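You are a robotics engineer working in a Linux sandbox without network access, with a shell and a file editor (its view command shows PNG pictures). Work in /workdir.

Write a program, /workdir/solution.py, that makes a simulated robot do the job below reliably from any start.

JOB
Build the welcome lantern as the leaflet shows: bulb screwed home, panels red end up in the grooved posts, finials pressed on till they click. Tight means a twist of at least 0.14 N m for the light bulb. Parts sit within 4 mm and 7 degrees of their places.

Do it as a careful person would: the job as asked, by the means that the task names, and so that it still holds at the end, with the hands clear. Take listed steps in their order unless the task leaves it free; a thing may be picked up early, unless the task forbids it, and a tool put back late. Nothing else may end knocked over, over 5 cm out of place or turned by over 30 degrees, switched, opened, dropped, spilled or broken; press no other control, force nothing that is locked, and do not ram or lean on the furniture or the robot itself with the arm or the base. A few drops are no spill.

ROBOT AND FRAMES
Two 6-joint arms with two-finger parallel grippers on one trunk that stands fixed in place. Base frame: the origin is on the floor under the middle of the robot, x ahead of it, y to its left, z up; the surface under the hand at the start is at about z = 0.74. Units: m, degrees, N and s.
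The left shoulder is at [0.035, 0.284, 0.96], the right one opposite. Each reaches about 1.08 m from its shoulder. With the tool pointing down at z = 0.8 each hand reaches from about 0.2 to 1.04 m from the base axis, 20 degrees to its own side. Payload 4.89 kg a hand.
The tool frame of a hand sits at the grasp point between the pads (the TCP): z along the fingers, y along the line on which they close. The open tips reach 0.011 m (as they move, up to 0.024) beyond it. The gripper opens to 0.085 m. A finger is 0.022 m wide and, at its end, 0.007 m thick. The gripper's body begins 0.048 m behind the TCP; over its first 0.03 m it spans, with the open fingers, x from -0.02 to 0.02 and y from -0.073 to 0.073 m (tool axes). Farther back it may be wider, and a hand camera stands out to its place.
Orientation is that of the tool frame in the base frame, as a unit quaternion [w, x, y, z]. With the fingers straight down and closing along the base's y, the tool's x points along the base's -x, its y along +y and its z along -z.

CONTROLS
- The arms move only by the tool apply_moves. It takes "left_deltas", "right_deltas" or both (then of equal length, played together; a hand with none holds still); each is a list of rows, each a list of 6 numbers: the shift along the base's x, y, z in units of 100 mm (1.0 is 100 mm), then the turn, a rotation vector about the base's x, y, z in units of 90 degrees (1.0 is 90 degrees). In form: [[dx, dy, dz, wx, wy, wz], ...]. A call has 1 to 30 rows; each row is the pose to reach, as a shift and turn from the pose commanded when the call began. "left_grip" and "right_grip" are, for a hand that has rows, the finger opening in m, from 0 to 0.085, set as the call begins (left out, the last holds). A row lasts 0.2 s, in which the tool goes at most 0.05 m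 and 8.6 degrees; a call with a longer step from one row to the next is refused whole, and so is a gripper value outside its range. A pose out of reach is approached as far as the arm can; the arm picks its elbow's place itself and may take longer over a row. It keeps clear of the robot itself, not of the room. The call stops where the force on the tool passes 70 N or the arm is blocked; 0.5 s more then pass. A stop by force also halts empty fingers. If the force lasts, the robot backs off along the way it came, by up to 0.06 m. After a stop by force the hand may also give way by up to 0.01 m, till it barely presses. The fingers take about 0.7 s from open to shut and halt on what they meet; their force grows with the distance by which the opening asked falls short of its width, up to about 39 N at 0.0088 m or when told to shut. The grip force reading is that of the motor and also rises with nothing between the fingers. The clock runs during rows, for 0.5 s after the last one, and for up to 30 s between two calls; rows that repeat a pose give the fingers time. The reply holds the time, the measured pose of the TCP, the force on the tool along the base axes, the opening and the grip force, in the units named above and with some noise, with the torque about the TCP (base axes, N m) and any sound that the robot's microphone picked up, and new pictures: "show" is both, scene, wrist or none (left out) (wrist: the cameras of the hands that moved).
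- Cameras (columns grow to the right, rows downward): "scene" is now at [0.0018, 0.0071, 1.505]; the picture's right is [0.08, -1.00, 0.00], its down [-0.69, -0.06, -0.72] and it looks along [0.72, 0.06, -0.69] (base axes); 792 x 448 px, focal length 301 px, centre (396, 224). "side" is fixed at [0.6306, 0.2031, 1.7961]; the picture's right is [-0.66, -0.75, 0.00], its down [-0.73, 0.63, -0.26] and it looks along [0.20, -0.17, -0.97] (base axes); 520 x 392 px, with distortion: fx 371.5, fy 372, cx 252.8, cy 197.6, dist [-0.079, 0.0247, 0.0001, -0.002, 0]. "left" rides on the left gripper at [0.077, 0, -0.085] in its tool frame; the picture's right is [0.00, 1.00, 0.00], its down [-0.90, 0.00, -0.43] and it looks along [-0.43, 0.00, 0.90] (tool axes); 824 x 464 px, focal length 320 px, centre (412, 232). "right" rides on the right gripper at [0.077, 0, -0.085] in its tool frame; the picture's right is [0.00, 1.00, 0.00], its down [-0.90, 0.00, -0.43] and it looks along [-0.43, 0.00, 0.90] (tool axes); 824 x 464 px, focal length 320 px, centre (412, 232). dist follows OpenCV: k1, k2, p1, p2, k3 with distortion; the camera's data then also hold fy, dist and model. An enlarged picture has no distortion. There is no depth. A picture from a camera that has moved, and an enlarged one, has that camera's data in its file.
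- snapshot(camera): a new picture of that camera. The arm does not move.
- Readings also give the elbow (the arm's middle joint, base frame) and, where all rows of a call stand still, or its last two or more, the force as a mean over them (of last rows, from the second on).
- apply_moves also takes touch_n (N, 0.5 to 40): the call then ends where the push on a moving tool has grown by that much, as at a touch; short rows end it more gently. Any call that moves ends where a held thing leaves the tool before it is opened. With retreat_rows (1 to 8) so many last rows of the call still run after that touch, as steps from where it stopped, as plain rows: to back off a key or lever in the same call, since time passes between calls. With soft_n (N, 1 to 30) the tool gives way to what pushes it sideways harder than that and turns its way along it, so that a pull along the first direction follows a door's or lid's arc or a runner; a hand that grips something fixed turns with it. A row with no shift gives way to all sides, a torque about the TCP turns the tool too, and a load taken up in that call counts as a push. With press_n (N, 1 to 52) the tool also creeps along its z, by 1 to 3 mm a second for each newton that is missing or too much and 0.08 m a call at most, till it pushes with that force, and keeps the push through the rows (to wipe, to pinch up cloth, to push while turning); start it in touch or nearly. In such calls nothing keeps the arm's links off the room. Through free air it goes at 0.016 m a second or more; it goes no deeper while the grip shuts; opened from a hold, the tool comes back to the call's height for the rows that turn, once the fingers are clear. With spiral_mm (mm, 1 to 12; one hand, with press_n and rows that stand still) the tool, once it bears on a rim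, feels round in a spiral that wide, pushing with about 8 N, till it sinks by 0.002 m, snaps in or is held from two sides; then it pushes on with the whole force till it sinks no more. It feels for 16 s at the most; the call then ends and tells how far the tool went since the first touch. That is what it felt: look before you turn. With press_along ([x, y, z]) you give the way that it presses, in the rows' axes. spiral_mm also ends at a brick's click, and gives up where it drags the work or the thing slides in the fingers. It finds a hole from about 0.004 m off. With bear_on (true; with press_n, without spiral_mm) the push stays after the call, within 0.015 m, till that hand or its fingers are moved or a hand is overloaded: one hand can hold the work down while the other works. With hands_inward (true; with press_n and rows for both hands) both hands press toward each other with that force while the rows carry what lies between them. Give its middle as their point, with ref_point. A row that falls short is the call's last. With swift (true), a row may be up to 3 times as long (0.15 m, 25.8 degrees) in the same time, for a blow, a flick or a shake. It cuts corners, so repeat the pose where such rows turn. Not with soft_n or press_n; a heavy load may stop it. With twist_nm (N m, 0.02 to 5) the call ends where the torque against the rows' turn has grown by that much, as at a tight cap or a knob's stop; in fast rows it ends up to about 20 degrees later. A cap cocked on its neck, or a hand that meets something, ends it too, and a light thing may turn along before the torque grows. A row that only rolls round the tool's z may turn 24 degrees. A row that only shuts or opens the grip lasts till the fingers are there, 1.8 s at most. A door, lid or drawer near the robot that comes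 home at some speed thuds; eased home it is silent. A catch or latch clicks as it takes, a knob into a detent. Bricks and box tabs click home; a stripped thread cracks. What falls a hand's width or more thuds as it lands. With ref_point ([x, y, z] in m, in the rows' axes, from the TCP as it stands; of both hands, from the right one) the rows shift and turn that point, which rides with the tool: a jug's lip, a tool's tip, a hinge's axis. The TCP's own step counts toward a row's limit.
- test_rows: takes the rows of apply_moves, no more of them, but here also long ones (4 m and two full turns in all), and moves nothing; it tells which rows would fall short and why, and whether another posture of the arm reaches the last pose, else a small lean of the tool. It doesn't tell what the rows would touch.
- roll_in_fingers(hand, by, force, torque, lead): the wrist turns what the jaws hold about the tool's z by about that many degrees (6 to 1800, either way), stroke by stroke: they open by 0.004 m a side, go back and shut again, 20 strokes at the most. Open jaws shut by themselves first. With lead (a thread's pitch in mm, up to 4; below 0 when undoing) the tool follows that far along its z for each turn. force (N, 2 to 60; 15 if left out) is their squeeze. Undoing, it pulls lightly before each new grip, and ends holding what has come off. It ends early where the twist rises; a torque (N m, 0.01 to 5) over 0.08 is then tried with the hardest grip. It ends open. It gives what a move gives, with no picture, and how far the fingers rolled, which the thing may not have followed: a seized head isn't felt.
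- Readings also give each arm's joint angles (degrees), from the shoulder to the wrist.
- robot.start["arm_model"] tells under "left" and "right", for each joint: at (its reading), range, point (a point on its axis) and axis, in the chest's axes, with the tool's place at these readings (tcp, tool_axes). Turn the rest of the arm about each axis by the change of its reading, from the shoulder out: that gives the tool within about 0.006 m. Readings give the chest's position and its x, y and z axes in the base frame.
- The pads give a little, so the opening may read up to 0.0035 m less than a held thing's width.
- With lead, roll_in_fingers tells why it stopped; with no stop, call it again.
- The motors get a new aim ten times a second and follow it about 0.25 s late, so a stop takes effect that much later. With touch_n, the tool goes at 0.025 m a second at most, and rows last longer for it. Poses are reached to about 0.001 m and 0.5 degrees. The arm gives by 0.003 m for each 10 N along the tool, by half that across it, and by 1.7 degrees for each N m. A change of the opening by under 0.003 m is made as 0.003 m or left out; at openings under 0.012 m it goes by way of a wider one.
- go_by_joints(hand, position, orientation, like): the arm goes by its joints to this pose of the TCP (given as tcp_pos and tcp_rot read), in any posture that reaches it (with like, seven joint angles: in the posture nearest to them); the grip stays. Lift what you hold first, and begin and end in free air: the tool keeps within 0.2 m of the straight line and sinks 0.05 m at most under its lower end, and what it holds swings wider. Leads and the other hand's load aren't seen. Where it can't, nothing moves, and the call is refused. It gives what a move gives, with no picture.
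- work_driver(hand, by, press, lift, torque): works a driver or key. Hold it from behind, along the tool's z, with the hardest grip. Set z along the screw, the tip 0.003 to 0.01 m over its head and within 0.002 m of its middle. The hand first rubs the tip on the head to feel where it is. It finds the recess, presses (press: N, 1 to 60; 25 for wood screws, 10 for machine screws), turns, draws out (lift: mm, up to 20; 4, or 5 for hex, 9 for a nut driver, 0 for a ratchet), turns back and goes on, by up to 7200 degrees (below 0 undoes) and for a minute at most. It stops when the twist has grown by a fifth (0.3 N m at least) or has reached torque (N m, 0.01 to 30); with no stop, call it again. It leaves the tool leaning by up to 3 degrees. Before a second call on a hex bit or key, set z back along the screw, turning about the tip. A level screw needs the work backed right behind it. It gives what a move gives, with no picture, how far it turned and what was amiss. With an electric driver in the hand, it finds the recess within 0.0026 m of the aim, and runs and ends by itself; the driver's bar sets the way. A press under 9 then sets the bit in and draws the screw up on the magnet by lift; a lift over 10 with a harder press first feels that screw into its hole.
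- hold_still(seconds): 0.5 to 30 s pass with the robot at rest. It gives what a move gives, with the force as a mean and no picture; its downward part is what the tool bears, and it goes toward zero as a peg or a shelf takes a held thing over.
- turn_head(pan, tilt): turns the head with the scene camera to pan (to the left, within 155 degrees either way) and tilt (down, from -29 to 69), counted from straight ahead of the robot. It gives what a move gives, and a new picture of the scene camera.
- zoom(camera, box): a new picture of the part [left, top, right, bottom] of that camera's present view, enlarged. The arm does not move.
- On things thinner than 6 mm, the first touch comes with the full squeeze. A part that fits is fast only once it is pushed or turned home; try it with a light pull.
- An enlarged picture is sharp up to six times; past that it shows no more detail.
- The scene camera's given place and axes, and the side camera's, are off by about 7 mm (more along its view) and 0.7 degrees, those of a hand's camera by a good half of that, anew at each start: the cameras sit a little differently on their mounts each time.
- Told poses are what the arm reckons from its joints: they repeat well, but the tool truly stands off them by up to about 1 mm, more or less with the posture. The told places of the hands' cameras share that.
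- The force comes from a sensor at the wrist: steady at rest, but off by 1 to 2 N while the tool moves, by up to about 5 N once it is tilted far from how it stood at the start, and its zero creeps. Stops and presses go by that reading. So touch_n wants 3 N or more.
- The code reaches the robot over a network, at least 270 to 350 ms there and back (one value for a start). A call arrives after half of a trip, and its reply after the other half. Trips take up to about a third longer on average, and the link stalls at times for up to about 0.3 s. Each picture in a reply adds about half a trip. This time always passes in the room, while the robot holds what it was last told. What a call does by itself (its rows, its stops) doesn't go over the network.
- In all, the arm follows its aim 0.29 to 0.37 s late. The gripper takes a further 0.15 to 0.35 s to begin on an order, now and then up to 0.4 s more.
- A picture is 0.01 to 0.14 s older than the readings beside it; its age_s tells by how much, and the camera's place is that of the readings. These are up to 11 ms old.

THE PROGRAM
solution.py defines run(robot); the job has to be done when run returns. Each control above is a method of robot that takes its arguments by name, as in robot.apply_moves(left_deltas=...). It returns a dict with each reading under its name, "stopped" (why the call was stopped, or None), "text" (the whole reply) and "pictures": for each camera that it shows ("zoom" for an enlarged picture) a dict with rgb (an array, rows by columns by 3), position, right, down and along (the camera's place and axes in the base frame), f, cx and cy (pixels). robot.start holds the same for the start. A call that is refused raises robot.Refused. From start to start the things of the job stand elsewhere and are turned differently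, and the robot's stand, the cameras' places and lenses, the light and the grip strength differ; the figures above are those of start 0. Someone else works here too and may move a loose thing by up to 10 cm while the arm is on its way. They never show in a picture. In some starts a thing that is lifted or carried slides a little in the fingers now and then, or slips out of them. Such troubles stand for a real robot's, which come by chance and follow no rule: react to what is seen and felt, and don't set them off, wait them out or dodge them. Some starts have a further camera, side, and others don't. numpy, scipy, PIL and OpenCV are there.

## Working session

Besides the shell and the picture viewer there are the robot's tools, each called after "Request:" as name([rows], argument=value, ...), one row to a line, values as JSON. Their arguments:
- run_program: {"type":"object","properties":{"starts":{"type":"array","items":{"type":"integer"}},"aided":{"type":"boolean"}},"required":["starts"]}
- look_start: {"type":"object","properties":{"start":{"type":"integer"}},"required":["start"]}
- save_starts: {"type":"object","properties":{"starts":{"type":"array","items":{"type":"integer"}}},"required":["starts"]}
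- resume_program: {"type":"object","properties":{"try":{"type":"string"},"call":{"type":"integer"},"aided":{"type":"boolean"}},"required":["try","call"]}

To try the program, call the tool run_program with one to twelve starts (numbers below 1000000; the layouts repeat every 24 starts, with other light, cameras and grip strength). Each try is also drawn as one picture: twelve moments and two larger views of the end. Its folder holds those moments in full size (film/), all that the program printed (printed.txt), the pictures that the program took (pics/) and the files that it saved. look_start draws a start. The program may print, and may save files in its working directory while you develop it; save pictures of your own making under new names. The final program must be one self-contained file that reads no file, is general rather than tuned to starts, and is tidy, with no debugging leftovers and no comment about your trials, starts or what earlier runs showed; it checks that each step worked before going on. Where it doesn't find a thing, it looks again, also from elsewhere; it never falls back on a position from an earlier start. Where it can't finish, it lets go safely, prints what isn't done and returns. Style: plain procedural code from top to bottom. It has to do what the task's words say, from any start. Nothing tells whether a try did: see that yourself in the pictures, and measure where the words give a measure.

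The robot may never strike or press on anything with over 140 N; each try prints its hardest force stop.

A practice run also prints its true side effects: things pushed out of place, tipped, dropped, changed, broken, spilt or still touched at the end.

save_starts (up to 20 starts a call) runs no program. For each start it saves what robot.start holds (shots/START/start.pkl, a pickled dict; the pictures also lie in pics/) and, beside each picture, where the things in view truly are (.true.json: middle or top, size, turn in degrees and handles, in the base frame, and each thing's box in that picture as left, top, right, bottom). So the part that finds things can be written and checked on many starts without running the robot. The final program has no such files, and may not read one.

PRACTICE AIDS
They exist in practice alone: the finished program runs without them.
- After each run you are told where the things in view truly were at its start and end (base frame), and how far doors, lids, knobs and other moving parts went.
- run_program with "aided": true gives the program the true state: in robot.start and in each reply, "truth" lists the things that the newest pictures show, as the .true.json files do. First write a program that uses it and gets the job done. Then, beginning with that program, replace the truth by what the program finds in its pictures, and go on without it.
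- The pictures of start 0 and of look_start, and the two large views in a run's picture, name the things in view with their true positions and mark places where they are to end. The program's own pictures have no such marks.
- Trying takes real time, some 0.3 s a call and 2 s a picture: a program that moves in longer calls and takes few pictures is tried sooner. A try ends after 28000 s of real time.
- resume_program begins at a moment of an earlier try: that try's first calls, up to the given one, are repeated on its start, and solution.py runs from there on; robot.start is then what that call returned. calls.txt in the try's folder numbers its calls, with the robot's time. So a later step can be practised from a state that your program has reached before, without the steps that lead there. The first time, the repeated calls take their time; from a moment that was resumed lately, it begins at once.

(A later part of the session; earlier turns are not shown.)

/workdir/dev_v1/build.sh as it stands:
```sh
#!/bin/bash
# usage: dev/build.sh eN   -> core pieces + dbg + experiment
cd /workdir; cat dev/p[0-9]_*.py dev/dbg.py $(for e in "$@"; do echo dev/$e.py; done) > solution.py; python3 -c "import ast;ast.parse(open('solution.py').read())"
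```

View /tmp/m.png

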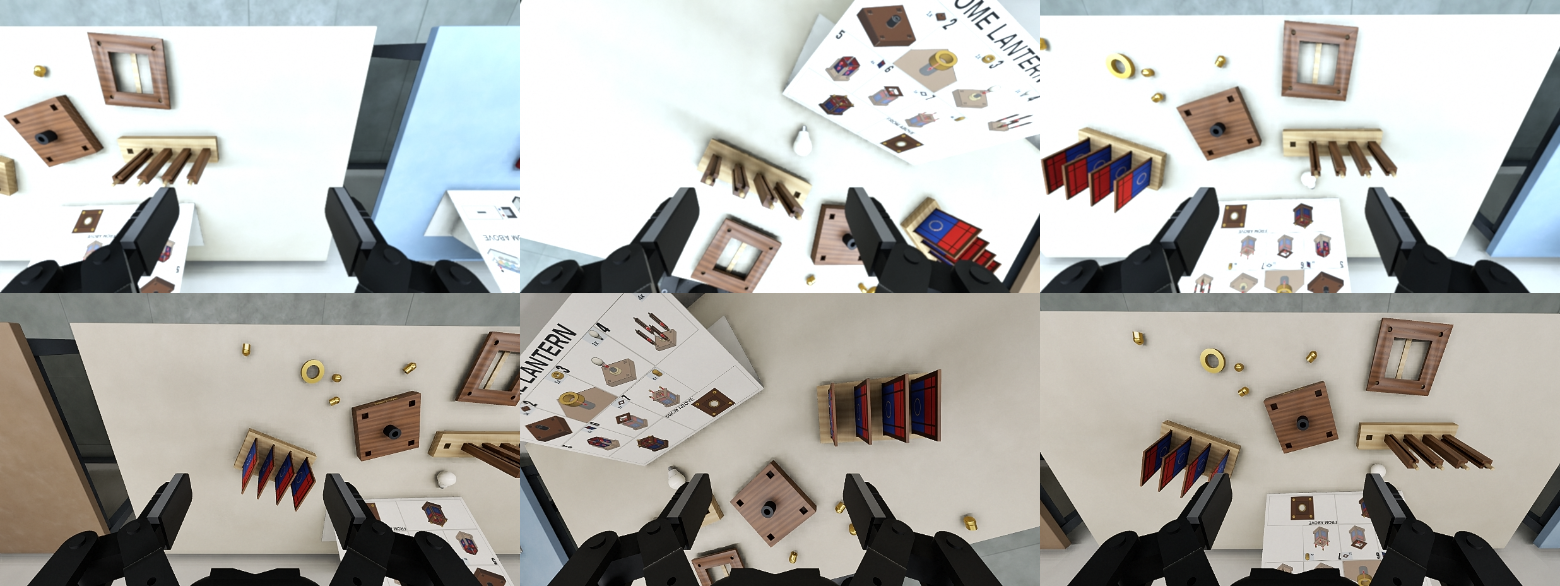

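```bash
cd /workdir && wc -l dev/p*.py && cat dev/p4_finding.py
```

```text
   471 dev/p1_core.py
   340 dev/p2_vision.py
   290 dev/p3_looking.py
   350 dev/p4_finding.py
   394 dev/p5_handling.py
   214 dev/p6_fallen.py
   226 dev/p7_job.py
  2285 total


# ---------------------------------------------------------------- finding things by their colours

def lattice(xs, ys, zs):
    return np.array(list(itertools.product(xs, ys, zs)), float)


def border(a, b, z, n=6):
    corners = oblong(a, b, z)
    return np.vstack([np.linspace(p, q, n, endpoint=False) for p, q in zip(corners, np.roll(corners, -1, 0))])


def ball(radius, z=0.0):
    return np.vstack([circle(radius * np.cos(a), z + radius * np.sin(a), n=n) for a, n in ((-0.8, 5), (0, 8), (0.8, 5))])


# What marks each kind: colours that are (weight above zero) or are not to be seen at points of its own frame, in mm.
MARKS = {
    "leaflet": [("paper", 1, lattice([0], np.linspace(-200, 200, 11), [10, 60, 120])),
                ("paper", -0.5, lattice([0], np.linspace(-200, 200, 11), [-10])),
                ("paper", -0.5, lattice([0], [-222, 222], [10, 60, 120]))],
    "base": [("wood", 0.5, border(68, 68, -2)), ("wood", 0.5, border(32, 32, -2, 3)), ("wood", -0.5, border(88, 88, -8))],
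    "frame": [("wood", 0.5, border(69, 69, -2)), ("wood", 0.5, border(48, 48, -2)),
              ("wood", -0.3, border(85, 85, -4)), ("wood", -0.3, border(28, 28, -4, 3))],
    "spacer": [("pine", 1, lattice(np.linspace(-30, 30, 7), [-3, 3], [5]))],
    "post rack": [("pine", 0.7, border(28, 118, 20, 8)), ("wood", 0.4, lattice([0], np.arange(-100, 101, 10), [70, 130])),
                  ("pine", -0.5, border(46, 136, 12, 8))],
    "panel rack": [("silk", 0.6, lattice([-35, 0, 35], [-75, -25, 25, 75], [115, 50])), ("pine", 0.6, border(54, 94, 22, 8)),
                   ("pine", -0.5, border(71, 111, 10, 8))],
    "post": [("wood", 0.8, lattice([-6, 6], [-6, 6], np.linspace(-124, -6, 8))),
             ("pine", 0.3, np.vstack([lattice([-4, 4], [-4, 4], [-139]), lattice([0], [0], [7, 12])])),
             ("wood", -0.3, lattice([-18, 18], [-18, 18], np.linspace(-120, -10, 5)))],
    "panel": [("red", 0.5, lattice([-38, -15, 15, 38], [0], [-12, -32, -44])),
              ("blue", 0.5, lattice([-38, -15, 15, 38], [0], [-56, -80, -102]))],
    "ring": [("brass", 1, np.vstack([circle(21, z, n=12) for z in (3, 11)])),
             ("brass", -0.4, circle(37, 7)), ("brass", -0.2, circle(4, 9, n=4))],
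    "bulb": [("white", 1, np.vstack([ball(13), circle(5, -22, n=4)])), ("white", -0.7, ball(34))],
    "finial": [("brass", 1, np.vstack([circle(4, z, n=4) for z in (4, 12, 19)])), ("brass", -0.7, ball(25, 12))],
}
# The colours that each kind shows somewhere.
OWN_COLOURS = {"base": "wood", "frame": "wood", "post": "wood pine", "panel": "wood red blue silk", "ring": "brass pine",
               "finial": "brass pine", "bulb": "white", "post rack": "wood pine", "panel rack": "wood pine",
               "spacer": "wood pine", "leaflet": "wood pine brass white red blue silk"}
SILK_CORNERS = oblong(41.7, 56.85, 0, 0, -64.15)[:, [0, 2, 1]] / 1000
PLAN = np.stack(np.meshgrid(np.arange(0.46, 1.25, 0.004), np.arange(-0.8, 0.8, 0.004), [TABLE], indexing="ij"), -1)[:, :, 0]
# Places of the left tool from which its camera sees the table: x, y, z, yaw, tilt, roll. The right ones mirror them.
LOOKOUTS = [(0.7, 0.42, 1.15, 0, 0, 0), (0.92, 0.26, 1.09, -10, 22, 140), (0.72, 0.1, 1.15, 0, 0, 0)]
LARGE_THINGS = ["base", "frame", "panel rack", "post rack"]
NAMES = ["leaflet", *LARGE_THINGS, "ring"] + [
    f"{kind} {k}" for kind in ("panel", "post", "finial") for k in (1, 2, 3, 4)] + ["bulb"]
chance = np.random.default_rng(1)


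def robot_mask(view):
    """One where the view is not blocked by the robot itself."""
    mask = np.ones(view["rgb"].shape[:2], np.float32)
    depths = apply(inv(view["pose"]), view["robot"][:, :3])
    for pixel, depth, radius in zip(project(view, view["robot"][:, :3]), depths, view["robot"][:, 3]):
        if depth[2] > radius + 0.02:
            size = view["f"] * (radius + 0.003) * np.linalg.norm(depth) / depth[2] ** 2
            cv2.circle(mask, tuple(int(v) for v in pixel), int(size), 0, -1)
    return mask


def sort_colours(view):
    """Adds maps of the parts' colours to a view. They are judged against the colour of the table."""
    view["free"] = robot_mask(view)
    view["claimed"] = {}
    logs = np.log(view["tone"] ** 2 + 8)
    pixels = project(view, PLAN[38:135:2, 60:340:2])
    bare = sample(logs, pixels)[sample(view["free"], pixels, cv2.BORDER_CONSTANT) > 0.99]
    r, g, b = (logs - np.median(bare[bare[:, 1] >= np.percentile(bare[:, 1], 35)], 0)).transpose(2, 0, 1)
    redness, yellowness = r - g, g - b
    red, blue = rise(redness, 0.5, 0.8), rise(-yellowness, 0.15, 0.35)
    plain = rise(g, -0.35, -0.2) * rise(yellowness, -0.05, -0.02) * rise(-yellowness, -0.1, -0.06) * view["free"]
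    sums = cv2.blur(cv2.blur(np.dstack([g * plain, yellowness * plain, plain]), (51, 51)), (51, 51))
    smooth = cv2.GaussianBlur(yellowness, (0, 0), 1.5)
    brighter, whiter = g - sums[..., 0] / (sums[..., 2] + 0.01), sums[..., 1] / (sums[..., 2] + 0.01) - smooth
    view["colours"] = {
        "table": rise(g, -0.4, -0.25) * rise(-abs(redness), -0.06, -0.04) * rise(-abs(yellowness), -0.06, -0.04),
        "wood": rise(redness, 0.08, 0.14) * rise(-g, 0.2, 0.35) * rise(1.6 * redness - yellowness, -0.05, 0.03) * (1 - red),
        "pine": rise(yellowness, 0.07, 0.13) * rise(g, -0.7, -0.45) * rise(yellowness - redness, -0.02, 0.04),
        "brass": rise(yellowness - 1.4 * np.maximum(redness, 0), 0.04, 0.16),
        "paper": rise(-smooth, 0.012, 0.04) * rise(g, -0.2, -0.05),
        "white": rise(whiter, 0.01, 0.03) * rise(brighter, -0.12, 0.02),
        "red": red, "blue": blue, "silk": np.maximum(np.maximum(red, blue), rise(-g, 1.3, 1.8)),
    }
    view["colours"] = {colour: image * view["free"] for colour, image in view["colours"].items()}
    return view


def cover(view, faces):
    """A mask of where these faces lie in the view."""
    mask = np.zeros(view["free"].shape, np.uint8)
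    for face in np.clip(project(view, faces), -5000, 5000).round().astype(np.int32):
        cv2.fillConvexPoly(mask, face, 1)
    return mask


def claim(view, mask, colours):
    """Notes that a part of the view shows something known, which accounts for these colours."""
    view["free"] = view["free"] * (1 - mask)
    view["claimed"].update({colour: mask | view["claimed"].get(colour, 0) for colour in colours.split()})


def blank_out(views, name, T):
    kind = kind_of(name)
    for view in views:
        mask = cover(view, apply(T, (BARE_BASE if kind == "base" else SHAPES[kind])["faces"]))
        claim(view, cv2.dilate(mask, np.ones((5, 5), np.uint8)), OWN_COLOURS[kind])


def blank_out_room(view):
    """Sets aside what the view shows beyond the table's edges."""
    spots = onto_level(view, np.indices(view["free"].shape)[::-1].transpose(1, 2, 0), TABLE)
    on_table = sample(now["table top"], (spots - PLAN[0, 0])[..., 1::-1] / 0.004 + 0.5, cv2.BORDER_CONSTANT) > 0.5
    claim(view, (~on_table).astype(np.uint8), "wood pine brass white")


def votes(views, colour):
    """For each view, where it shows the colour unaccounted for, and where it has a say at all."""
    ballots = []
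    for view in views:
        image = view["colours"][colour]
        before = rise(image, 0.75, 1) * (1 - view["free"]) * (1 - view["claimed"].get(colour, 0))
        ballots.append((view, np.dstack([image * view["free"] + before, view["free"] + before])))
    return ballots


def evidence(ballots, points):
    """How clearly the views show a colour at these points."""
    total = sum(sample(image, project(view, points), cv2.BORDER_CONSTANT) for view, image in ballots)
    return (total[..., 0] + 0.15) / (total[..., 1] + 0.6)


def likeness(kind, views):
    """A function that tells, for poses, how well a thing of this kind there would explain the colours."""
    ballots = {colour: votes(views, colour) for colour, _, _ in MARKS[kind]}
    return lambda poses: sum(weight * evidence(ballots[colour], placed(poses, points / 1000)).mean(1)
                             for colour, weight, points in MARKS[kind])


def improve(kind, merit, poses, spread, rounds=14):
    """A random search that starts from the best of these poses; spread gives its first steps (shift, turn)."""
    centre = np.array(BULK[kind][0][0])
    for k in range(rounds):
        parents = poses[np.argsort(-merit(poses))[:max(3, 30 - 3 * k)]]
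        poses = np.repeat(parents, 240 // len(parents), 0)
        steps = chance.normal(size=(len(poses), 6)) * spread * 0.82 ** k
        centres = placed(poses, centre[None])[:, 0] + steps[:, :3]
        poses[:, :3, :3] = Rotation.from_rotvec(steps[:, 3:], degrees=True).as_matrix() @ poses[:, :3, :3]
        poses[:, :3, 3] = centres - poses[:, :3, :3] @ centre
        poses = np.concatenate([parents, poses])
    merits = merit(poses)
    return poses[merits.argmax()], merits.max()


def hot_spots(kind, colour, views, heights, count):
    """The points over the table, at one of these heights, where a colour of this kind is densest."""
    size = np.median(BULK[kind][0][1])
    ballots = votes(views, colour)
    density = [(evidence(ballots, PLAN + h * Z) - 0.25) * now["table top"] for h in heights]
    density = np.array([cv2.GaussianBlur(np.maximum(d, 0), (0, 0), size * 150) for d in density])
    spots = []
    for _ in range(count):
        level, row, column = np.unravel_index(density.argmax(), density.shape)
        spots.append(PLAN[row, column] + heights[level] * Z)
        density[:, np.linalg.norm(PLAN - PLAN[row, column], axis=2) < size + 0.03] = 0
    return spots


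def seats(kind):
    """The poses in which the racks and the lantern may hold a part."""
    poses = [things["base"] @ T for _, T in free_places(kind)] if kind in PLACES and now.get("turn") == kind else []
    if kind == "post":
        poses += [things["post rack"] @ shift(0, y, 0.152) for y in (-0.1, -0.05, 0, 0.05, 0.1)]
    if kind == "panel":
        poses += [things["panel rack"] @ shift(0, y, 0.133) for y in (-0.075, -0.025, 0.025, 0.075)]
    return poses


def vacant(kind, T):
    return all(np.linalg.norm(middle(name, U) - middle(kind, T)) > 0.015
               for name, U in things.items() if kind_of(name) == kind)


def unsteadiness(kind, poses):
    """How far poses are from ones in which a thing could rest: it sinks into others, or lacks support on one side."""
    def gaps(points):
        return np.minimum(distance_to_things(points), distance_to_table(points))

    core = np.vstack([points for _, weight, points in MARKS[kind] if weight > 0]) / 1000
    skin = placed(poses, extent(kind, UPRIGHT))
    outward = (skin - placed(poses, middle(kind, UPRIGHT)[None])) @ circle(1, 0, n=6).T
    lacking = (gaps(skin)[..., None] + np.maximum(-outward, 0)).min(1).max(1)
    return 0.6 * rise(-gaps(placed(poses, core[::len(core) // 12])), 0.001, 0.006).mean(1) + 0.2 * rise(lacking, 0.004, 0.04)


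def stray_poses(kind, views, merit):
    """Poses that explain the colours well, at any height and slant, with their merits."""
    size = np.median(BULK[kind][0][1])
    for colour, marks in {colour: points / 1000 for colour, weight, points in MARKS[kind] if weight > 0}.items():
        spots = hot_spots(kind, colour, views, np.arange(0.01, 0.2, 0.012), 3)
        for spot, rest in itertools.product(spots, [RESTING[kind][0], UPRIGHT, None]):
            poses = np.tile(UPRIGHT, (900, 1, 1))
            poses[:, :3, :3] = Rotation.random(900, chance).as_matrix() if rest is None else (
                Rotation.from_euler("z", chance.uniform(0, 2 * np.pi, (900, 1))).as_matrix() @ rest[:3, :3])
            poses = at(spot - placed(poses, marks)[np.arange(900), chance.integers(len(marks), size=900)], poses)
            tilt = 12 * (rest is None)
            T, value = improve(kind, merit, poses, np.array([size / 6 + 0.006] * 3 + [tilt, tilt, 12]), 16)
            yield T, value - (0.05 if rest is None else 0.025), True


def silk_poses(view):
    """Poses of the panels whose silk the view shows whole, worked out from its four corners."""
    silk = cv2.erode((view["colours"]["red"] + view["colours"]["blue"] > 0.5).astype(np.uint8), np.ones((3, 3)))
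    patches = [c for c in cv2.findContours(silk, cv2.RETR_EXTERNAL, cv2.CHAIN_APPROX_NONE)[0] if cv2.contourArea(c) > 1200]
    for patch in patches:
        corners = cv2.approxPolyN(patch, 4).reshape(4, 2)
        for first in range(4) if cv2.contourArea(patch) > 0.85 * cv2.contourArea(corners) else ():
            pixels = np.roll(corners, first, 0) + 0.5
            _, turned, place = cv2.solvePnP(SILK_CORNERS, (pixels - view["centre"]) / view["f"], np.eye(3), None,
                                            flags=cv2.SOLVEPNP_IPPE)
            T = view["pose"] @ shift(*place[:, 0]) @ turn(turned[:, 0], np.degrees(1))
            if abs(project(view, apply(T, SILK_CORNERS)) - pixels).max() < 4:
                yield T


def candidates(kind, views, anyhow):
    """Likely poses of a thing, best first, as (pose, merit, whether it rests otherwise than in a seat or on the table)."""
    colours = likeness(kind, views)

    def merit(poses):
        return colours(poses) - unsteadiness(kind, poses)

    level = np.array([np.median(BULK[kind][0][1]) / 4 + 0.003] * 2 + [0, 0, 0, 8])
    found = [(T, colours(T[None])[0] + 0.05, False) for T in seats(kind) if vacant(kind, T)]
    colour, _, marks = MARKS[kind][0]
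    for rank, rest in enumerate(RESTING[kind][:1] if kind == "frame" and not anyhow else RESTING[kind]):
        for spot in hot_spots(kind, colour, views, [apply(rest, marks[0] / 1000)[2]], 5):
            T, value = improve(kind, merit, np.array([shift(*spot[:2], TABLE) @ S @ rest for S in SPINS]), level)
            found.append((T, value - 0.03 * rank, False))
    if anyhow:
        found += stray_poses(kind, views, merit)
    if anyhow and kind == "panel":
        found += [(T, colours(T[None])[0] + 0.2, True) for view in views for T in silk_poses(view) if vacant(kind, T)]
    return sorted(found, key=lambda f: -f[1])


def find(name, views, anyhow):
    """The likeliest pose of a thing, or None. For large things and lost ones the edges have a say beside the colours."""
    kind = kind_of(name)
    found = [f for f in candidates(kind, views, anyhow) if f[1] > (0.27 if anyhow else 0.35)]
    if not found or not anyhow and kind not in LARGE_THINGS:
        if found: log('  found', name, fmt(found[0][0]), 'merit %.2f' % found[0][1], nearest_truth(name, found[0][0], views)) #D
        return found[0][0] if found else None
    sights, tested, best = [dict(view, around=scenery()) for view in views], [], (-1, None)
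    for T, merit, askew in found:
        if any(apart(T, U)[0] < 0.006 and lean(inv(T) @ U) < 7 for U in tested):
            continue
        tested.append(T)
        spread = (0.004, 0.004, 0.004 * askew, 4 * askew, 4 * askew, 4)
        T, share = best_fit(name, lookalikes(name, T, askew), sights, UPRIGHT, spread, (X, Y), 0.008, 10)
        doubts = sum(np.linalg.norm(middle(name, T) - middle(other, U)) < 0.006
                     for other, U in doubted if kind_of(other) == kind)
        log('    cand', name, fmt(T), 'merit %.2f share %.2f' % (merit, share), doubts, nearest_truth(name, T, views)) #D
        best = max(best, (merit + share - 0.1 * doubts, T), key=lambda b: b[0])
        if len(tested) == (6 if anyhow else 1):
            break
    log('  found', name, fmt(best[1]), 'score %.2f' % best[0], nearest_truth(name, best[1], views)) #D
    return best[1]


def find_table(views):
    """Finds the table's front edge as a straight step in brightness, and the table's top behind it by its colour."""
    strip, steps = PLAN[:65, 75:325], 0
    for view in views:
        pixels = project(view, strip)
        tone, seen = np.log(sample(view["tone"], pixels).sum(2)), sample(view["free"], pixels, cv2.BORDER_CONSTANT) > 0.99
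        steps = steps + np.minimum(abs(tone[2:] - tone[:-2]), 0.12) * (seen[2:] & seen[:-2])
    front = strip[1 + cv2.GaussianBlur(steps, (0, 0), 12, sigmaY=1).argmax(0), np.arange(strip.shape[1])]
    x, slope = least_squares(lambda v: v[0] + v[1] * front[:, 1] - front[:, 0], [np.median(front[:, 0]), 0],
                             loss="cauchy", f_scale=0.004).x
    now["table"] = shift(x, 0, TABLE) @ turn(Z, -np.degrees(np.arctan(slope)))
    top = ((evidence(votes(views, "table"), PLAN) > 0.4) & (inland(PLAN) > 0)).astype(np.uint8)
    labels, stats = cv2.connectedComponentsWithStats(cv2.morphologyEx(top, cv2.MORPH_OPEN, np.ones((3, 3))))[1:3]
    hull = cv2.convexHull(np.argwhere(labels == 1 + stats[1:, cv2.CC_STAT_AREA].argmax())[:, ::-1].astype(np.int32))
    now["table top"] = cv2.fillConvexPoly(np.zeros(top.shape, np.float32), hull, 1)


def enter(views, name, T):
    things[name] = T
    blank_out(views, name, T)


def sorted_views(views):
    """Copies of the views with their colours sorted, and with all that is known blanked out."""
    views = [sort_colours(dict(view, pose=view["told"] @ mount_error[view["hand"]])) for view in views]
    if "leaflet" not in things:
        find_table(views)
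    else:
        for view in views:
            blank_out_room(view)
    for name, T in things.items():
        blank_out(views, name, T)
    return views


def locate(views, names, anyhow=()):
    """Finds in the views those of the named things that are not known. Those named in anyhow may lie in any way."""
    views = sorted_views(views)
    for name in names:
        if name in things:
            continue
        kind = kind_of(name)
        T = find(name, views, name in anyhow)
        if T is None and kind not in PLACES:
            raise Trouble(f"the {kind} is not to be seen")
        if T is None:
            continue
        if kind.endswith("rack") and not mounted:
            things[name], part = T, kind_of(name[:-4])
            poses = np.array(seats(part))
            for k, index in enumerate(np.argsort(-likeness(part, views)(poses))[:4]):
                enter(views, f"{part} {k + 1}", poses[index])
                log('  seat', part, fmt(poses[index]), nearest_truth(part, poses[index], views)) #D
        enter(views, name, T)
        if kind == "frame" and "spacer" not in things:
            poses = at((*T[:2, 3], TABLE), T) @ QUARTERS[:2]
            log('  spacer', likeness('spacer', views)(poses).round(2)) #D
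            enter(views, "spacer", poses[likeness("spacer", views)(poses).argmax()])
        if kind == "leaflet":
            local = apply(inv(T), PLAN)
            now["table top"] *= (local[..., 0] < 0) | (abs(local[..., 1]) > 0.26)


def look_round(again):
    """Pictures of the whole table from both hands; when it is done again, from somewhat other places."""
    views = []
    for hand, side in SIDE.items():
        park(OTHER[hand])
        for x, y, z, yaw, tilt, roll in LOOKOUTS:
            spot = np.array([x, y * side, z]) + again * chance.uniform((-0.05, -0.06, -0.03), (0, 0.06, 0))
            travel(hand, at(spot, pointing(yaw * side, tilt) @ turn(Z, roll * side)), 0.085)
            views.append(take_picture(hand))
            keepview(views[-1], 'survey') #D
            views[-1]['truth'] = now.get('truth') #D
        park(hand)
    return views
```

```bash
cd /workdir && cat dev/off.py && cat dev/build.sh && cat dev/t5.py && ls runs | tail -30 && ls runs/045_start196 runs/045_start196/pics | head -60
```

```text
import sys, json, glob, os; sys.path.insert(0,'/workdir')
from tools import montage
for _f in sorted(glob.glob('/workdir/dev/p[0-9]_*.py'))+['/workdir/dev/dbg.py']:
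    exec(compile(open(_f).read(), _f, 'exec'))
def settool(hand, T, width=.085):
    q = Rotation.from_matrix(T[:3,:3]).as_quat(); now[hand+'_tcp_pos']=T[:3,3]; now[hand+'_tcp_rot']=[q[3],*q[:3]]; now[hand+'_width']=width
now['table']=shift(0.45,0,TABLE)
for _h in SIDE: settool(_h, parked(_h))
def fake(hand, p, width=0.085):
    axes = np.array([p["right"], p["down"], p["along"]], float).T
    C = shift(*p['position']); C[:3,:3]=Rotation.from_matrix(axes).as_matrix()
    T = C @ inv(HAND_CAMERA); q = Rotation.from_matrix(T[:3,:3]).as_quat()
    now[hand+'_tcp_pos']=T[:3,3]; now[hand+'_tcp_rot']=[q[3],*q[:3]]; now[hand+'_width']=width
    return view_of(hand, p)
def loadpng(hand, f, width=0.085):
    p=json.load(open(f[:-4]+'.json')); p['rgb']=cv2.imread(f)[...,::-1].copy(); return fake(hand,p,width)
def loadpkl(hand, f, width=0.085):
    p=pickle.load(open(f,'rb'))
    if p['rgb'].ndim<3: p['rgb']=cv2.imdecode(p['rgb'],1)
    v=fake(hand,p,p.get('opening',width)); v['truth']=p.get('truth'); return v
def loadview(f):
    v=pickle.load(open(f,'rb')); rgb=cv2.imdecode(v['jpg'],1).astype(np.float32)
    v['rgb']=rgb; v['tone']=np.sqrt(cv2.GaussianBlur(rgb,(0,0),0.8)); return v

def log(*a): print(*a)
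def survey_data(s, run='017'):
    vs=[loadview(f) for f in sorted(glob.glob(f'/workdir/runs/{run}_start{s}/v*survey.pkl'))][:6]
    seen=[]
    for t in sum((v['truth'] for v in vs), []):
        if not any(q['name']==t['name'] and np.linalg.norm(np.subtract(q['centre'],t['centre']))<.01 for q in seen): seen.append(t)
    return vs, seen
def plan_picture(extra=(), out='/tmp/plan.png'):
    im=np.full((520,1000,3),255,np.uint8); px=lambda P:(np.c_[500-P[:,1]*800,520-(P[:,0]-.5)*800]).astype(np.int32)
    cv2.polylines(im,[px(apply(now['table'],[(0,-1,0),(0,1,0)]))],False,(0,0,0),1)
    for n,T in list(things.items())+list(extra):
        for m,h in BULK[kind_of(n)]:
            P=apply(T,lattice(*[(a-b,a+b) for a,b in zip(m,h)])); cv2.polylines(im,[cv2.convexHull(px(P))],True,(200,0,0) if n in things and T is things[n] else (0,0,255),1)
    cv2.imwrite(out,im); return im
#!/bin/bash
# usage: dev/build.sh [eN ...]  -> pieces + dbg + experiments;  dev/build.sh final -> pieces without the lines marked #D
cd /workdir
if [ "$1" = final ]; then cat dev/p[0-9]_*.py | grep -v '#D$' > solution.py
else cat dev/p[0-9]_*.py dev/dbg.py $(for e in "$@"; do echo dev/$e.py; done) > solution.py; fi
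python3 -c "import ast;ast.parse(open('solution.py').read())"
exec(open('/workdir/dev/off.py').read())
import time
ims=[]
for s in map(int,sys.argv[1:]):
    t0=time.time(); L=[]; log=lambda *a: L.append(' '.join(map(str,a)))
    vs,tr=survey_data(s); things.clear(); locate(vs,NAMES)
    import re
    print(s,*[l.split()[1][:3]+(re.search(r'(?:merit|score) (\S+)',l).group(1).lstrip('0') if 'merit' in l or 'score' in l else '')+('/%d'%np.linalg.norm(list(map(int,re.search(r'err \[(.*?)\]',l).group(1).split()))) if 'err' in l else '') for l in L if 'cand' not in l],'%.0fs'%(time.time()-t0))
040_start118
040_start119
041_start119
042_start108
042_start109
043_start180
043_start181
043_start182
043_start183
043_start184
043_start185
043_start186
043_start187
043_start188
043_start189
043_start190
043_start191
044_start191
045_start192
045_start193
045_start194
045_start195
045_start196
045_start197
045_start198
045_start199
045_start200
045_start201
045_start202
045_start203
runs/045_start196:
calls.txt
film
film.png
pics
printed.txt
solution.py

runs/045_start196/pics:
000_left.json
000_left.png
000_right.json
000_right.png
000_scene.json
000_scene.png
000_side.json
000_side.png
004_left.json
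004_left.png
007_left.json
007_left.png
010_left.json
010_left.png
014_right.json
014_right.png
017_right.json
017_right.png
020_right.json
020_right.png
025_left.json
025_left.png
028_left.json
028_left.png
031_left.json
031_left.png
035_right.json
035_right.png
038_right.json
038_right.png
041_right.json
041_right.png
046_left.json
046_left.png
049_left.json
049_left.png
052_left.json
052_left.png
056_right.json
056_right.png
059_right.json
059_right.png
061_right.json
061_right.png
066_left.json
066_left.png
068_left.json
068_left.png
071_left.json
071_left.png
075_right.json
```

```bash
cd /workdir && cat dev/p2_vision.py
```

```text
# ---------------------------------------------------------------- the parts' shapes

def circle(radius, z, x=0.0, y=0.0, n=24):
    angles = np.arange(n) * 2 * np.pi / n
    return np.c_[x + radius * np.cos(angles), y + radius * np.sin(angles), np.full(n, z)]


def oblong(a, b, z, x=0.0, y=0.0):
    return np.array([(x + a, y + b, z), (x - a, y + b, z), (x - a, y - b, z), (x + a, y - b, z)])


def grooved(z):
    corners = [(-10, -10), (10, -10), (10, -3), (5, -3), (5, 3), (10, 3),
               (10, 10), (3, 10), (3, 5), (-3, 5), (-3, 10), (-10, 10)]
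    return np.array([(x, y, z) for x, y in corners])


def lathe(profile):
    return [circle(radius, z) for z, radius in profile]


def shape(solids, rims=()):
    """Faces and edges of solids (stacks of outlines, bottom first) and of flat rims, all given in mm.

    An edge is its two ends and the normals of the two faces that meet in it.
    """
    faces, normals, edges = [], [], []
    for outlines in solids:
        V = np.array([outlines[0] * Z] + list(outlines) + [outlines[-1] * Z]) / 1000
        W = np.roll(V, -1, 1)
        N = unit(np.cross(W[1:] - V[:-1], V[1:] - W[:-1]))
        N[0], N[-1] = -Z, Z
        faces.append(np.stack([V[:-1], W[:-1], W[1:], V[1:]], 2).reshape(-1, 4, 3))
        normals.append(N.reshape(-1, 3))
        edges.append(np.stack([V[1:-1], W[1:-1], N[:-1], N[1:]], 2).reshape(-1, 4, 3))
        edges.append(np.stack([V[1:-2], V[2:-1], np.roll(N, 1, 1)[1:-1], N[1:-1]], 2).reshape(-1, 4, 3))
    for rim, normal in rims:
        n = np.tile(normal, (len(rim), 1))
        edges.append(np.stack([rim / 1000, np.roll(rim, -1, 0) / 1000, n, 0 * n], 1))
    return {"faces": np.vstack(faces), "normals": np.vstack(normals), "edges": np.vstack(edges)}


CORNERS = [(55, 55), (-55, 55), (-55, -55), (55, -55)]
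GLOBE = [(20.5 * np.sin(a), 20.5 * np.cos(a)) for a in np.radians(np.arange(-30, 90, 14))]
POST_ENDS = [[oblong(7, 7, -144), oblong(7, 7, -130)], lathe([(0, 3.6), (16, 3.6), (17.5, 2.4)])]
SHAPES = {
    "base": shape([[oblong(75, 75, -30), oblong(75, 75, 0)], lathe([(0, 14.5), (26, 14.5)])],
                  [(oblong(7.25, 7.25, 0, x, y), Z) for x, y in CORNERS]),
    "ring": shape([lathe([(0, 26), (14, 26)])], [(circle(15.5, 14), Z)]),
    "bulb": shape([lathe([(-49.5, 4), (-47, 6.7), (-33.5, 6.9)]),
                   lathe([(-33.5, 10.3), (-25.5, 11.7), (-11.2, 18)] + GLOBE)]),
    "post": shape(POST_ENDS + [[grooved(-130), grooved(0)]]),
    "post ends": shape(POST_ENDS),
    "panel": shape([[oblong(49, 2, -128), oblong(49, 2, 0)]],
                   [(oblong(41.7, half, 2 * side, 0, z)[:, [0, 2, 1]], side * Y)
                    for z, half in ((-26.1, 18.8), (-84.2, 36.8)) for side in (-1, 1)]),
    "pin": shape([lathe([(-8, 3.6), (8, 3.6), (9.5, 2.4)])]),
    "frame": shape([[oblong(75, 75, -8), oblong(75, 75, 0)]],
                   [(oblong(42, 42, 0), Z)] + [(circle(4.7, 0, x, y, 8), Z) for x, y in CORNERS]),
    "finial": shape([lathe([(0, 8.4), (11, 8.4), (14.2, 9.35), (20, 8.45), (25.1, 1.9)])]),
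    "post rack": shape([[oblong(35, 125, 0), oblong(35, 125, 22)]]),
    "panel rack": shape([[oblong(60, 100, 0), oblong(60, 100, 24)]]),
    "spacer": shape([[oblong(a, b, 0, x), oblong(a, b, z, x)]
                     for a, b, z, x in ((53, 6, 5, 0), (5, 60, 14, -58), (5, 60, 14, 58))]),
    "leaflet": shape([[oblong(0.5, 210, 2), oblong(0.5, 210, 302)]]),
}
BARE_BASE = SHAPES["base"]


def place_base(B):
    """Notes where the base stands. Its shape takes in what is mounted: all faces, and edges of posts and frame."""
    things["base"] = now["base was"] = B
    things.update({name: B @ T for name, (_, T) in mounted.items()})
    parts = [(kind_of(name), SHAPES[kind_of(name)], T) for name, (_, T) in mounted.items()]
    edges = [np.concatenate([apply(T, part["edges"][:, :2]), part["edges"][:, 2:] @ T[:3, :3].T], 1)
             for kind, part, T in parts if kind in ("post", "frame")]
    SHAPES["base"] = {"faces": np.vstack([BARE_BASE["faces"]] + [apply(T, part["faces"]) for _, part, T in parts]),
                      "normals": np.vstack([BARE_BASE["normals"]] + [part["normals"] @ T[:3, :3].T for _, part, T in parts]),
                      "edges": np.vstack([BARE_BASE["edges"]] + edges)}


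# ---------------------------------------------------------------- pictures

HAND_CAMERA = at((0.077, 0, -0.085), turn(Y, -25.47) @ turn(Z, 90))
mount_error = {hand: np.eye(4) for hand in SIDE}


def scenery():
    """The things that may hide others. Mounted parts count as one with the base."""
    loose = {name: T for name, T in things.items() if name not in mounted}
    return dict(loose, **{name: tool(hand) @ grip for hand, (name, grip) in held.items()})


def camera_at(hand, T, width=0.085):
    """The hand's camera with the tool at T, and all that may get in its way."""
    own = gripper_balls(width)[:-7]
    other = arm_balls(OTHER[hand], tool(OTHER[hand]), opening(OTHER[hand]))
    return {"hand": hand, "tool": T, "told": T @ HAND_CAMERA, "pose": T @ HAND_CAMERA @ mount_error[hand],
            "f": 320.4, "centre": np.array([412.0, 232.0]), "size": np.array([824, 464]),
            "robot": np.vstack([np.c_[apply(T, own[:, :3]), own[:, 3]], other]), "around": scenery()}


def view_of(hand, picture):
    """A picture together with its camera."""
    told = shift(*picture["position"])
    told[:3, :3] = Rotation.from_matrix(np.array([picture["right"], picture["down"], picture["along"]]).T).as_matrix()
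    rgb = np.asarray(picture["rgb"], np.float32)
    return dict(camera_at(hand, tool(hand), opening(hand)), told=told, pose=told @ mount_error[hand], f=picture["f"],
                centre=np.array([picture["cx"], picture["cy"]], float), size=np.array(rgb.shape[1::-1]),
                rgb=rgb, tone=np.sqrt(cv2.GaussianBlur(rgb, (0, 0), 0.8)))


def project(view, points):
    local = (points - view["pose"][:3, 3]) @ view["pose"][:3, :3]
    return view["centre"] + view["f"] * local[..., :2] / np.maximum(local[..., 2:], 0.01)


def onto_level(view, pixels, z):
    """Where the rays through these pixels meet the level z."""
    pixels = np.asarray(pixels, float)
    rays = np.concatenate([(pixels - view["centre"]) / view["f"], np.ones(pixels.shape[:-1] + (1,))], -1)
    rays = rays @ view["pose"][:3, :3].T
    return view["pose"][:3, 3] + rays * (z - view["pose"][2, 3]) / np.minimum(rays[..., 2:], -0.05)


def take_picture(hand, points=None, margin=0.012):
    """A picture of the hand's camera: whole, or enlarged to these points and a margin round them."""
    if points is None:
        return view_of(hand, call("snapshot", camera=hand)["pictures"][hand])
    camera = camera_at(hand, tool(hand))
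    size, margin = camera["size"], max(margin, 0.052 - np.ptp(points, axis=0).max() / 2)
    pixels = project(camera, np.vstack([points + margin * d for d in np.vstack([np.eye(3), -np.eye(3)])]))
    low, high = np.clip(pixels.min(0), 0, size), np.clip(pixels.max(0), 0, size)
    half = size / 2 * np.clip(((high - low) / size).max(), 1 / 5, 0.98)
    centre = np.clip((low + high) / 2, half, size - half)
    box = [float(v) for v in np.r_[centre - half, centre + half]]
    return view_of(hand, call("zoom", camera=hand, box=box)["pictures"]["zoom"])


def sample(image, pixels, border=cv2.BORDER_REPLICATE):
    pixels = (np.clip(pixels, -100, 2000) - 0.5).astype(np.float32)
    return cv2.remap(image, pixels, None, cv2.INTER_LINEAR, borderMode=border)


def behind_robot(view, points):
    eye = view["pose"][:3, 3]
    centres = view["robot"][:, :3] - eye
    along = unit(points - eye) @ centres.T
    near = (centres ** 2).sum(1) - along ** 2 < (view["robot"][:, 3] + 0.0008) ** 2
    return (near & (along > 0) & (along < np.linalg.norm(points - eye, axis=1)[:, None])).any(1)


def behind_part(view, points, name, T):
    """Which points the named part at T hides from the camera."""
    model = SHAPES[kind_of(name)]
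    faces, normals = apply(T, model["faces"]), model["normals"] @ T[:3, :3].T
    front = ((view["pose"][:3, 3] - faces[:, 0]) * normals).sum(1) > 0
    faces, normals = faces[front], normals[front]
    corners = project(view, faces)
    sides = np.roll(corners, -1, 1) - corners
    offsets = project(view, points)[:, None, None] - corners
    inside = (sides[..., 0] * offsets[..., 1] - sides[..., 1] * offsets[..., 0] <= 0).all(2)
    return (inside & (points @ normals.T - (faces[:, 0] * normals).sum(1) < -0.0008)).any(1)


def hidden(view, points, name=None, T=None):
    """Which points lie behind the table top, the gripper, the known things, or the named part at T."""
    behind = behind_robot(view, points) | (points[:, 2] < TABLE - 0.004)
    eye = view["pose"][:3, 3]
    rays = unit(points - eye)
    for other, U in dict(view["around"], **({name: T} if name else {})).items():
        if kind_of(other) in SHAPES:
            vertices = SHAPES[kind_of(other)]["edges"][:, 0]
            centre = (vertices.max(0) + vertices.min(0)) / 2
            near = np.linalg.norm(np.cross(apply(U, centre) - eye, rays), axis=1)
            near = ~behind & (near < np.linalg.norm(vertices - centre, axis=1).max())
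            if near.any():
                behind[near] = behind_part(view, points[near], other, U)
    return behind


def outline(view, name, T, count=2400, most=240):
    """Points on the part's visible edges and the edges' directions, in the part's own frame.

    So many points are spread over all of the outline; of those in the picture, no more than most are looked at.
    """
    a, b, n1, n2 = SHAPES[kind_of(name)]["edges"].transpose(1, 0, 2)
    eye = apply(inv(T), view["pose"][:3, 3]) - (a + b) / 2
    front1, front2 = (eye * n1).sum(1) > 0, (eye * n2).sum(1) > 0
    crease = ((n1 * n2).sum(1) < 0.3) & (kind_of(name) not in ("finial", "bulb"))
    shown = (front1 != front2) | (crease & front1)
    a, b = a[shown], b[shown]
    ends = np.cumsum(np.linalg.norm(project(view, apply(T, a)) - project(view, apply(T, b)), axis=1) ** 0.8 + 1e-6)
    marks = (np.arange(count) + 0.5) / count * ends[-1]
    k = np.searchsorted(ends, marks)
    part = (ends[k] - marks) / np.diff(ends, prepend=0)[k]
    points = a[k] + (b - a)[k] * (0.04 + 0.92 * part[:, None])
    pixels = project(view, apply(T, points))
    seen = np.flatnonzero(((pixels > 3) & (pixels < view["size"] - 3)).all(1))
    seen = seen[::len(seen) // (most * (3 if name == "base" and mounted else 1) + 1) + 1]
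    seen = seen[~hidden(view, apply(T, points[seen]), name, T)]
    return points[seen], unit(b - a)[k[seen]]


def across(view, T, points, directions):
    """Pixels of outline points and the picture's directions across the outline there."""
    pixels = project(view, apply(T, points))
    along = unit(project(view, apply(T, points + 1e-4 * directions)) - pixels)
    return pixels, along[:, ::-1] * [-1, 1]


# ---------------------------------------------------------------- fitting shapes to pictures

def contrast_gain(name):
    """The factor that makes a clear edge of this part rise by about 1 a pixel."""
    return {"bulb": 8, "finial": 4}.get(kind_of(name), 3)


def nearest_edges(image, pixels, normals, radius):
    """The strongest edge across the outline near each pixel, and its strength."""
    steps = np.arange(-radius - 1, radius + 2)
    line = pixels[:, None] + normals[:, None] * steps[:, None]
    along = (normals[:, ::-1] * [-1, 1])[:, None]
    profile = sum(sample(image, line + along * k) for k in (-3, -1.5, 0, 1.5, 3)) / 5
    slope = np.linalg.norm(np.gradient(profile, axis=1), axis=2)
    peaks = (slope[:, 1:-1] >= slope[:, :-2]) & (slope[:, 1:-1] >= slope[:, 2:])
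    k = np.argmax(peaks * (np.sqrt(slope) * np.exp(-0.5 * (steps / radius) ** 2))[:, 1:-1], 1) + 1
    rows = np.arange(len(k))
    before, peak, after = slope[rows, k - 1], slope[rows, k], slope[rows, k + 1]
    offset = steps[k] + np.clip(0.5 * (before - after) / np.minimum(before - 2 * peak + after, -1e-6), -1, 1)
    return pixels + normals * offset[:, None], peak * peaks.any(1)


def nudge(values):
    return at(values[:3], turn(values[3:6]))


def adjust(names, views, posed, spread, radii):
    """Finds the values that lay the outlines of the named parts on the edges in the pictures.

    posed(values) gives poses by name, and the views, for these values; spread tells how far each may stray.
    Returns the values and, for each part, the share of its outline that lies on an edge.
    """
    spread = np.array(spread, float)
    free = np.diag(spread)[spread > 0]
    x, shares = np.zeros(len(free)), dict.fromkeys(names, 0.0)
    for radius in radii:
        poses, cameras = posed(x @ free)
        found = []
        for (k, camera), name in itertools.product(enumerate(cameras), names):
            points, directions = outline(dict(camera, around=dict(camera["around"], **poses)), name, poses[name])
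            if len(points) > 10:
                pixels, normals = across(camera, poses[name], points, directions)
                edges, strength = nearest_edges(views[k]["tone"], pixels, normals, radius)
                found.append((k, name, points, normals, edges, strength * contrast_gain(name)))
        if not found:
            return x @ free, dict.fromkeys(names, 0.0)
        clear = np.clip(np.concatenate([f[5] for f in found]) * 2.5 - 0.5, 0, 1)

        def misses(x):
            poses, cameras = posed(x @ free)
            return np.concatenate([((project(cameras[k], apply(poses[name], points)) - edges) * normals).sum(1)
                                   for k, name, points, normals, edges, _ in found])

        for _ in range(3):
            e = misses(x)
            J = np.stack([(misses(x + d) - e) / 1e-4 for d in 1e-4 * np.eye(len(x))], 1)
            weights = clear / (1 + (e / max(0.6, radius / 4)) ** 2) ** 1.5
            x = x - np.linalg.solve(J.T @ (J * weights[:, None]) + 4 * np.eye(len(x)), J.T @ (weights * e) + 4 * x)
        on_edge, owners = clear * np.exp(-0.5 * (misses(x) / 1.3) ** 2), np.concatenate([[f[1]] * len(f[2]) for f in found])
        shares = {name: on_edge[owners == name].sum() / ((owners == name).sum() + 5) for name in names}
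    return x @ free, shares


def refine(name, T, views, axes, spread, radii=(7, 4, 3, 3)):
    """Fits a part's pose, which may shift along and turn about the given axes by about spread.

    The arm stands a little off in each posture, so all views but the last may shift too.
    """
    F = at(T[:3, 3], axes)
    rest = inv(F) @ T

    def posed(values):
        offsets = np.r_[values[6:], 0, 0, 0].reshape(-1, 3)
        cameras = [dict(view, pose=shift(*d) @ view["pose"]) for view, d in zip(views, offsets)]
        return {name: F @ nudge(values) @ rest}, cameras

    values, shares = adjust([name], views, posed, list(spread) + [0.0004] * 3 * (len(views) - 1), radii)
    return posed(values)[0][name], shares[name]


def edge_maps(view, name):
    """For eight directions, at a third of the picture's size, how clearly an edge runs across them."""
    key = ("edge maps", contrast_gain(name))
    if key not in view:
        image = cv2.GaussianBlur(view["tone"] * contrast_gain(name), (0, 0), 1.0)
        gy, gx = np.gradient(image, axis=(0, 1))
        xx, xy, yy = [cv2.GaussianBlur(p.sum(2), (0, 0), 1.8)[1::3, 1::3] for p in (gx * gx, gx * gy, gy * gy)]
        angles = 2 * np.pi * np.arange(8)[:, None, None] / 8
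        aligned = ((xx - yy) * np.cos(angles) + 2 * xy * np.sin(angles)) / (xx + yy + 0.03)
        view[key] = (np.maximum(aligned, 0) ** 2 * np.tanh(2.5 * np.sqrt(xx + yy))).astype(np.float32)
    return view[key]


def slide_to_match(name, T, views, plane, span):
    """Slides the part's outline over the pictures, by up to span along two directions; returns the best pose."""
    sights = []
    for view in views:
        points, directions = outline(view, name, T, most=130)
        if len(points) > 12:
            pixels, normals = across(view, T, points, directions)
            motion = np.stack([(project(view, apply(T, points) + 1e-3 * d) - pixels) * 1e3 for d in plane], 2)
            sights.append((edge_maps(view, name), pixels, normals, motion))
    if not sights:
        return T, 0.0
    speeds = np.max([np.linalg.norm(sight[3], axis=1).mean(0) for sight in sights], 0)
    counts = np.clip(span * speeds / 3, 1, 22).astype(int)
    shifts = np.stack(np.meshgrid(*[np.linspace(-span, span, 2 * n + 1) for n in counts])).reshape(2, -1)
    scores = []
    for maps, pixels, normals, motion in sights:
        u, v = ((pixels[..., None] + motion @ shifts) / 3).astype(int).transpose(1, 0, 2)
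        inside = (u >= 0) & (u < maps.shape[2]) & (v >= 0) & (v < maps.shape[1])
        bins = np.round(np.arctan2(normals[:, 1], normals[:, 0]) / np.pi * 8).astype(int) % 8
        scores.append(maps[bins[:, None], v * inside, u * inside] * inside)
    scores = np.vstack(scores).mean(0)
    return shift(*(shifts[:, scores.argmax()] @ plane)) @ T, scores.max()


def likely_poses(name, guesses, views, plane, span, count):
    """The first of the guessed poses as it is, and those that match the pictures best when slid."""
    matches = sorted((slide_to_match(name, T, views, np.array(plane), span) for T in guesses), key=lambda m: -m[1])
    return [guesses[0]] + [T for T, _ in matches[:count]]


def best_fit(name, guesses, views, axes, spread, plane, span, count=3):
    """Of several guessed poses, the one that fits the pictures best, refined; and how well it fits."""
    starts = likely_poses(name, guesses, views, plane, span, count)
    return max((refine(name, T, views, axes, spread) for T in starts), key=lambda fit: fit[1])
```

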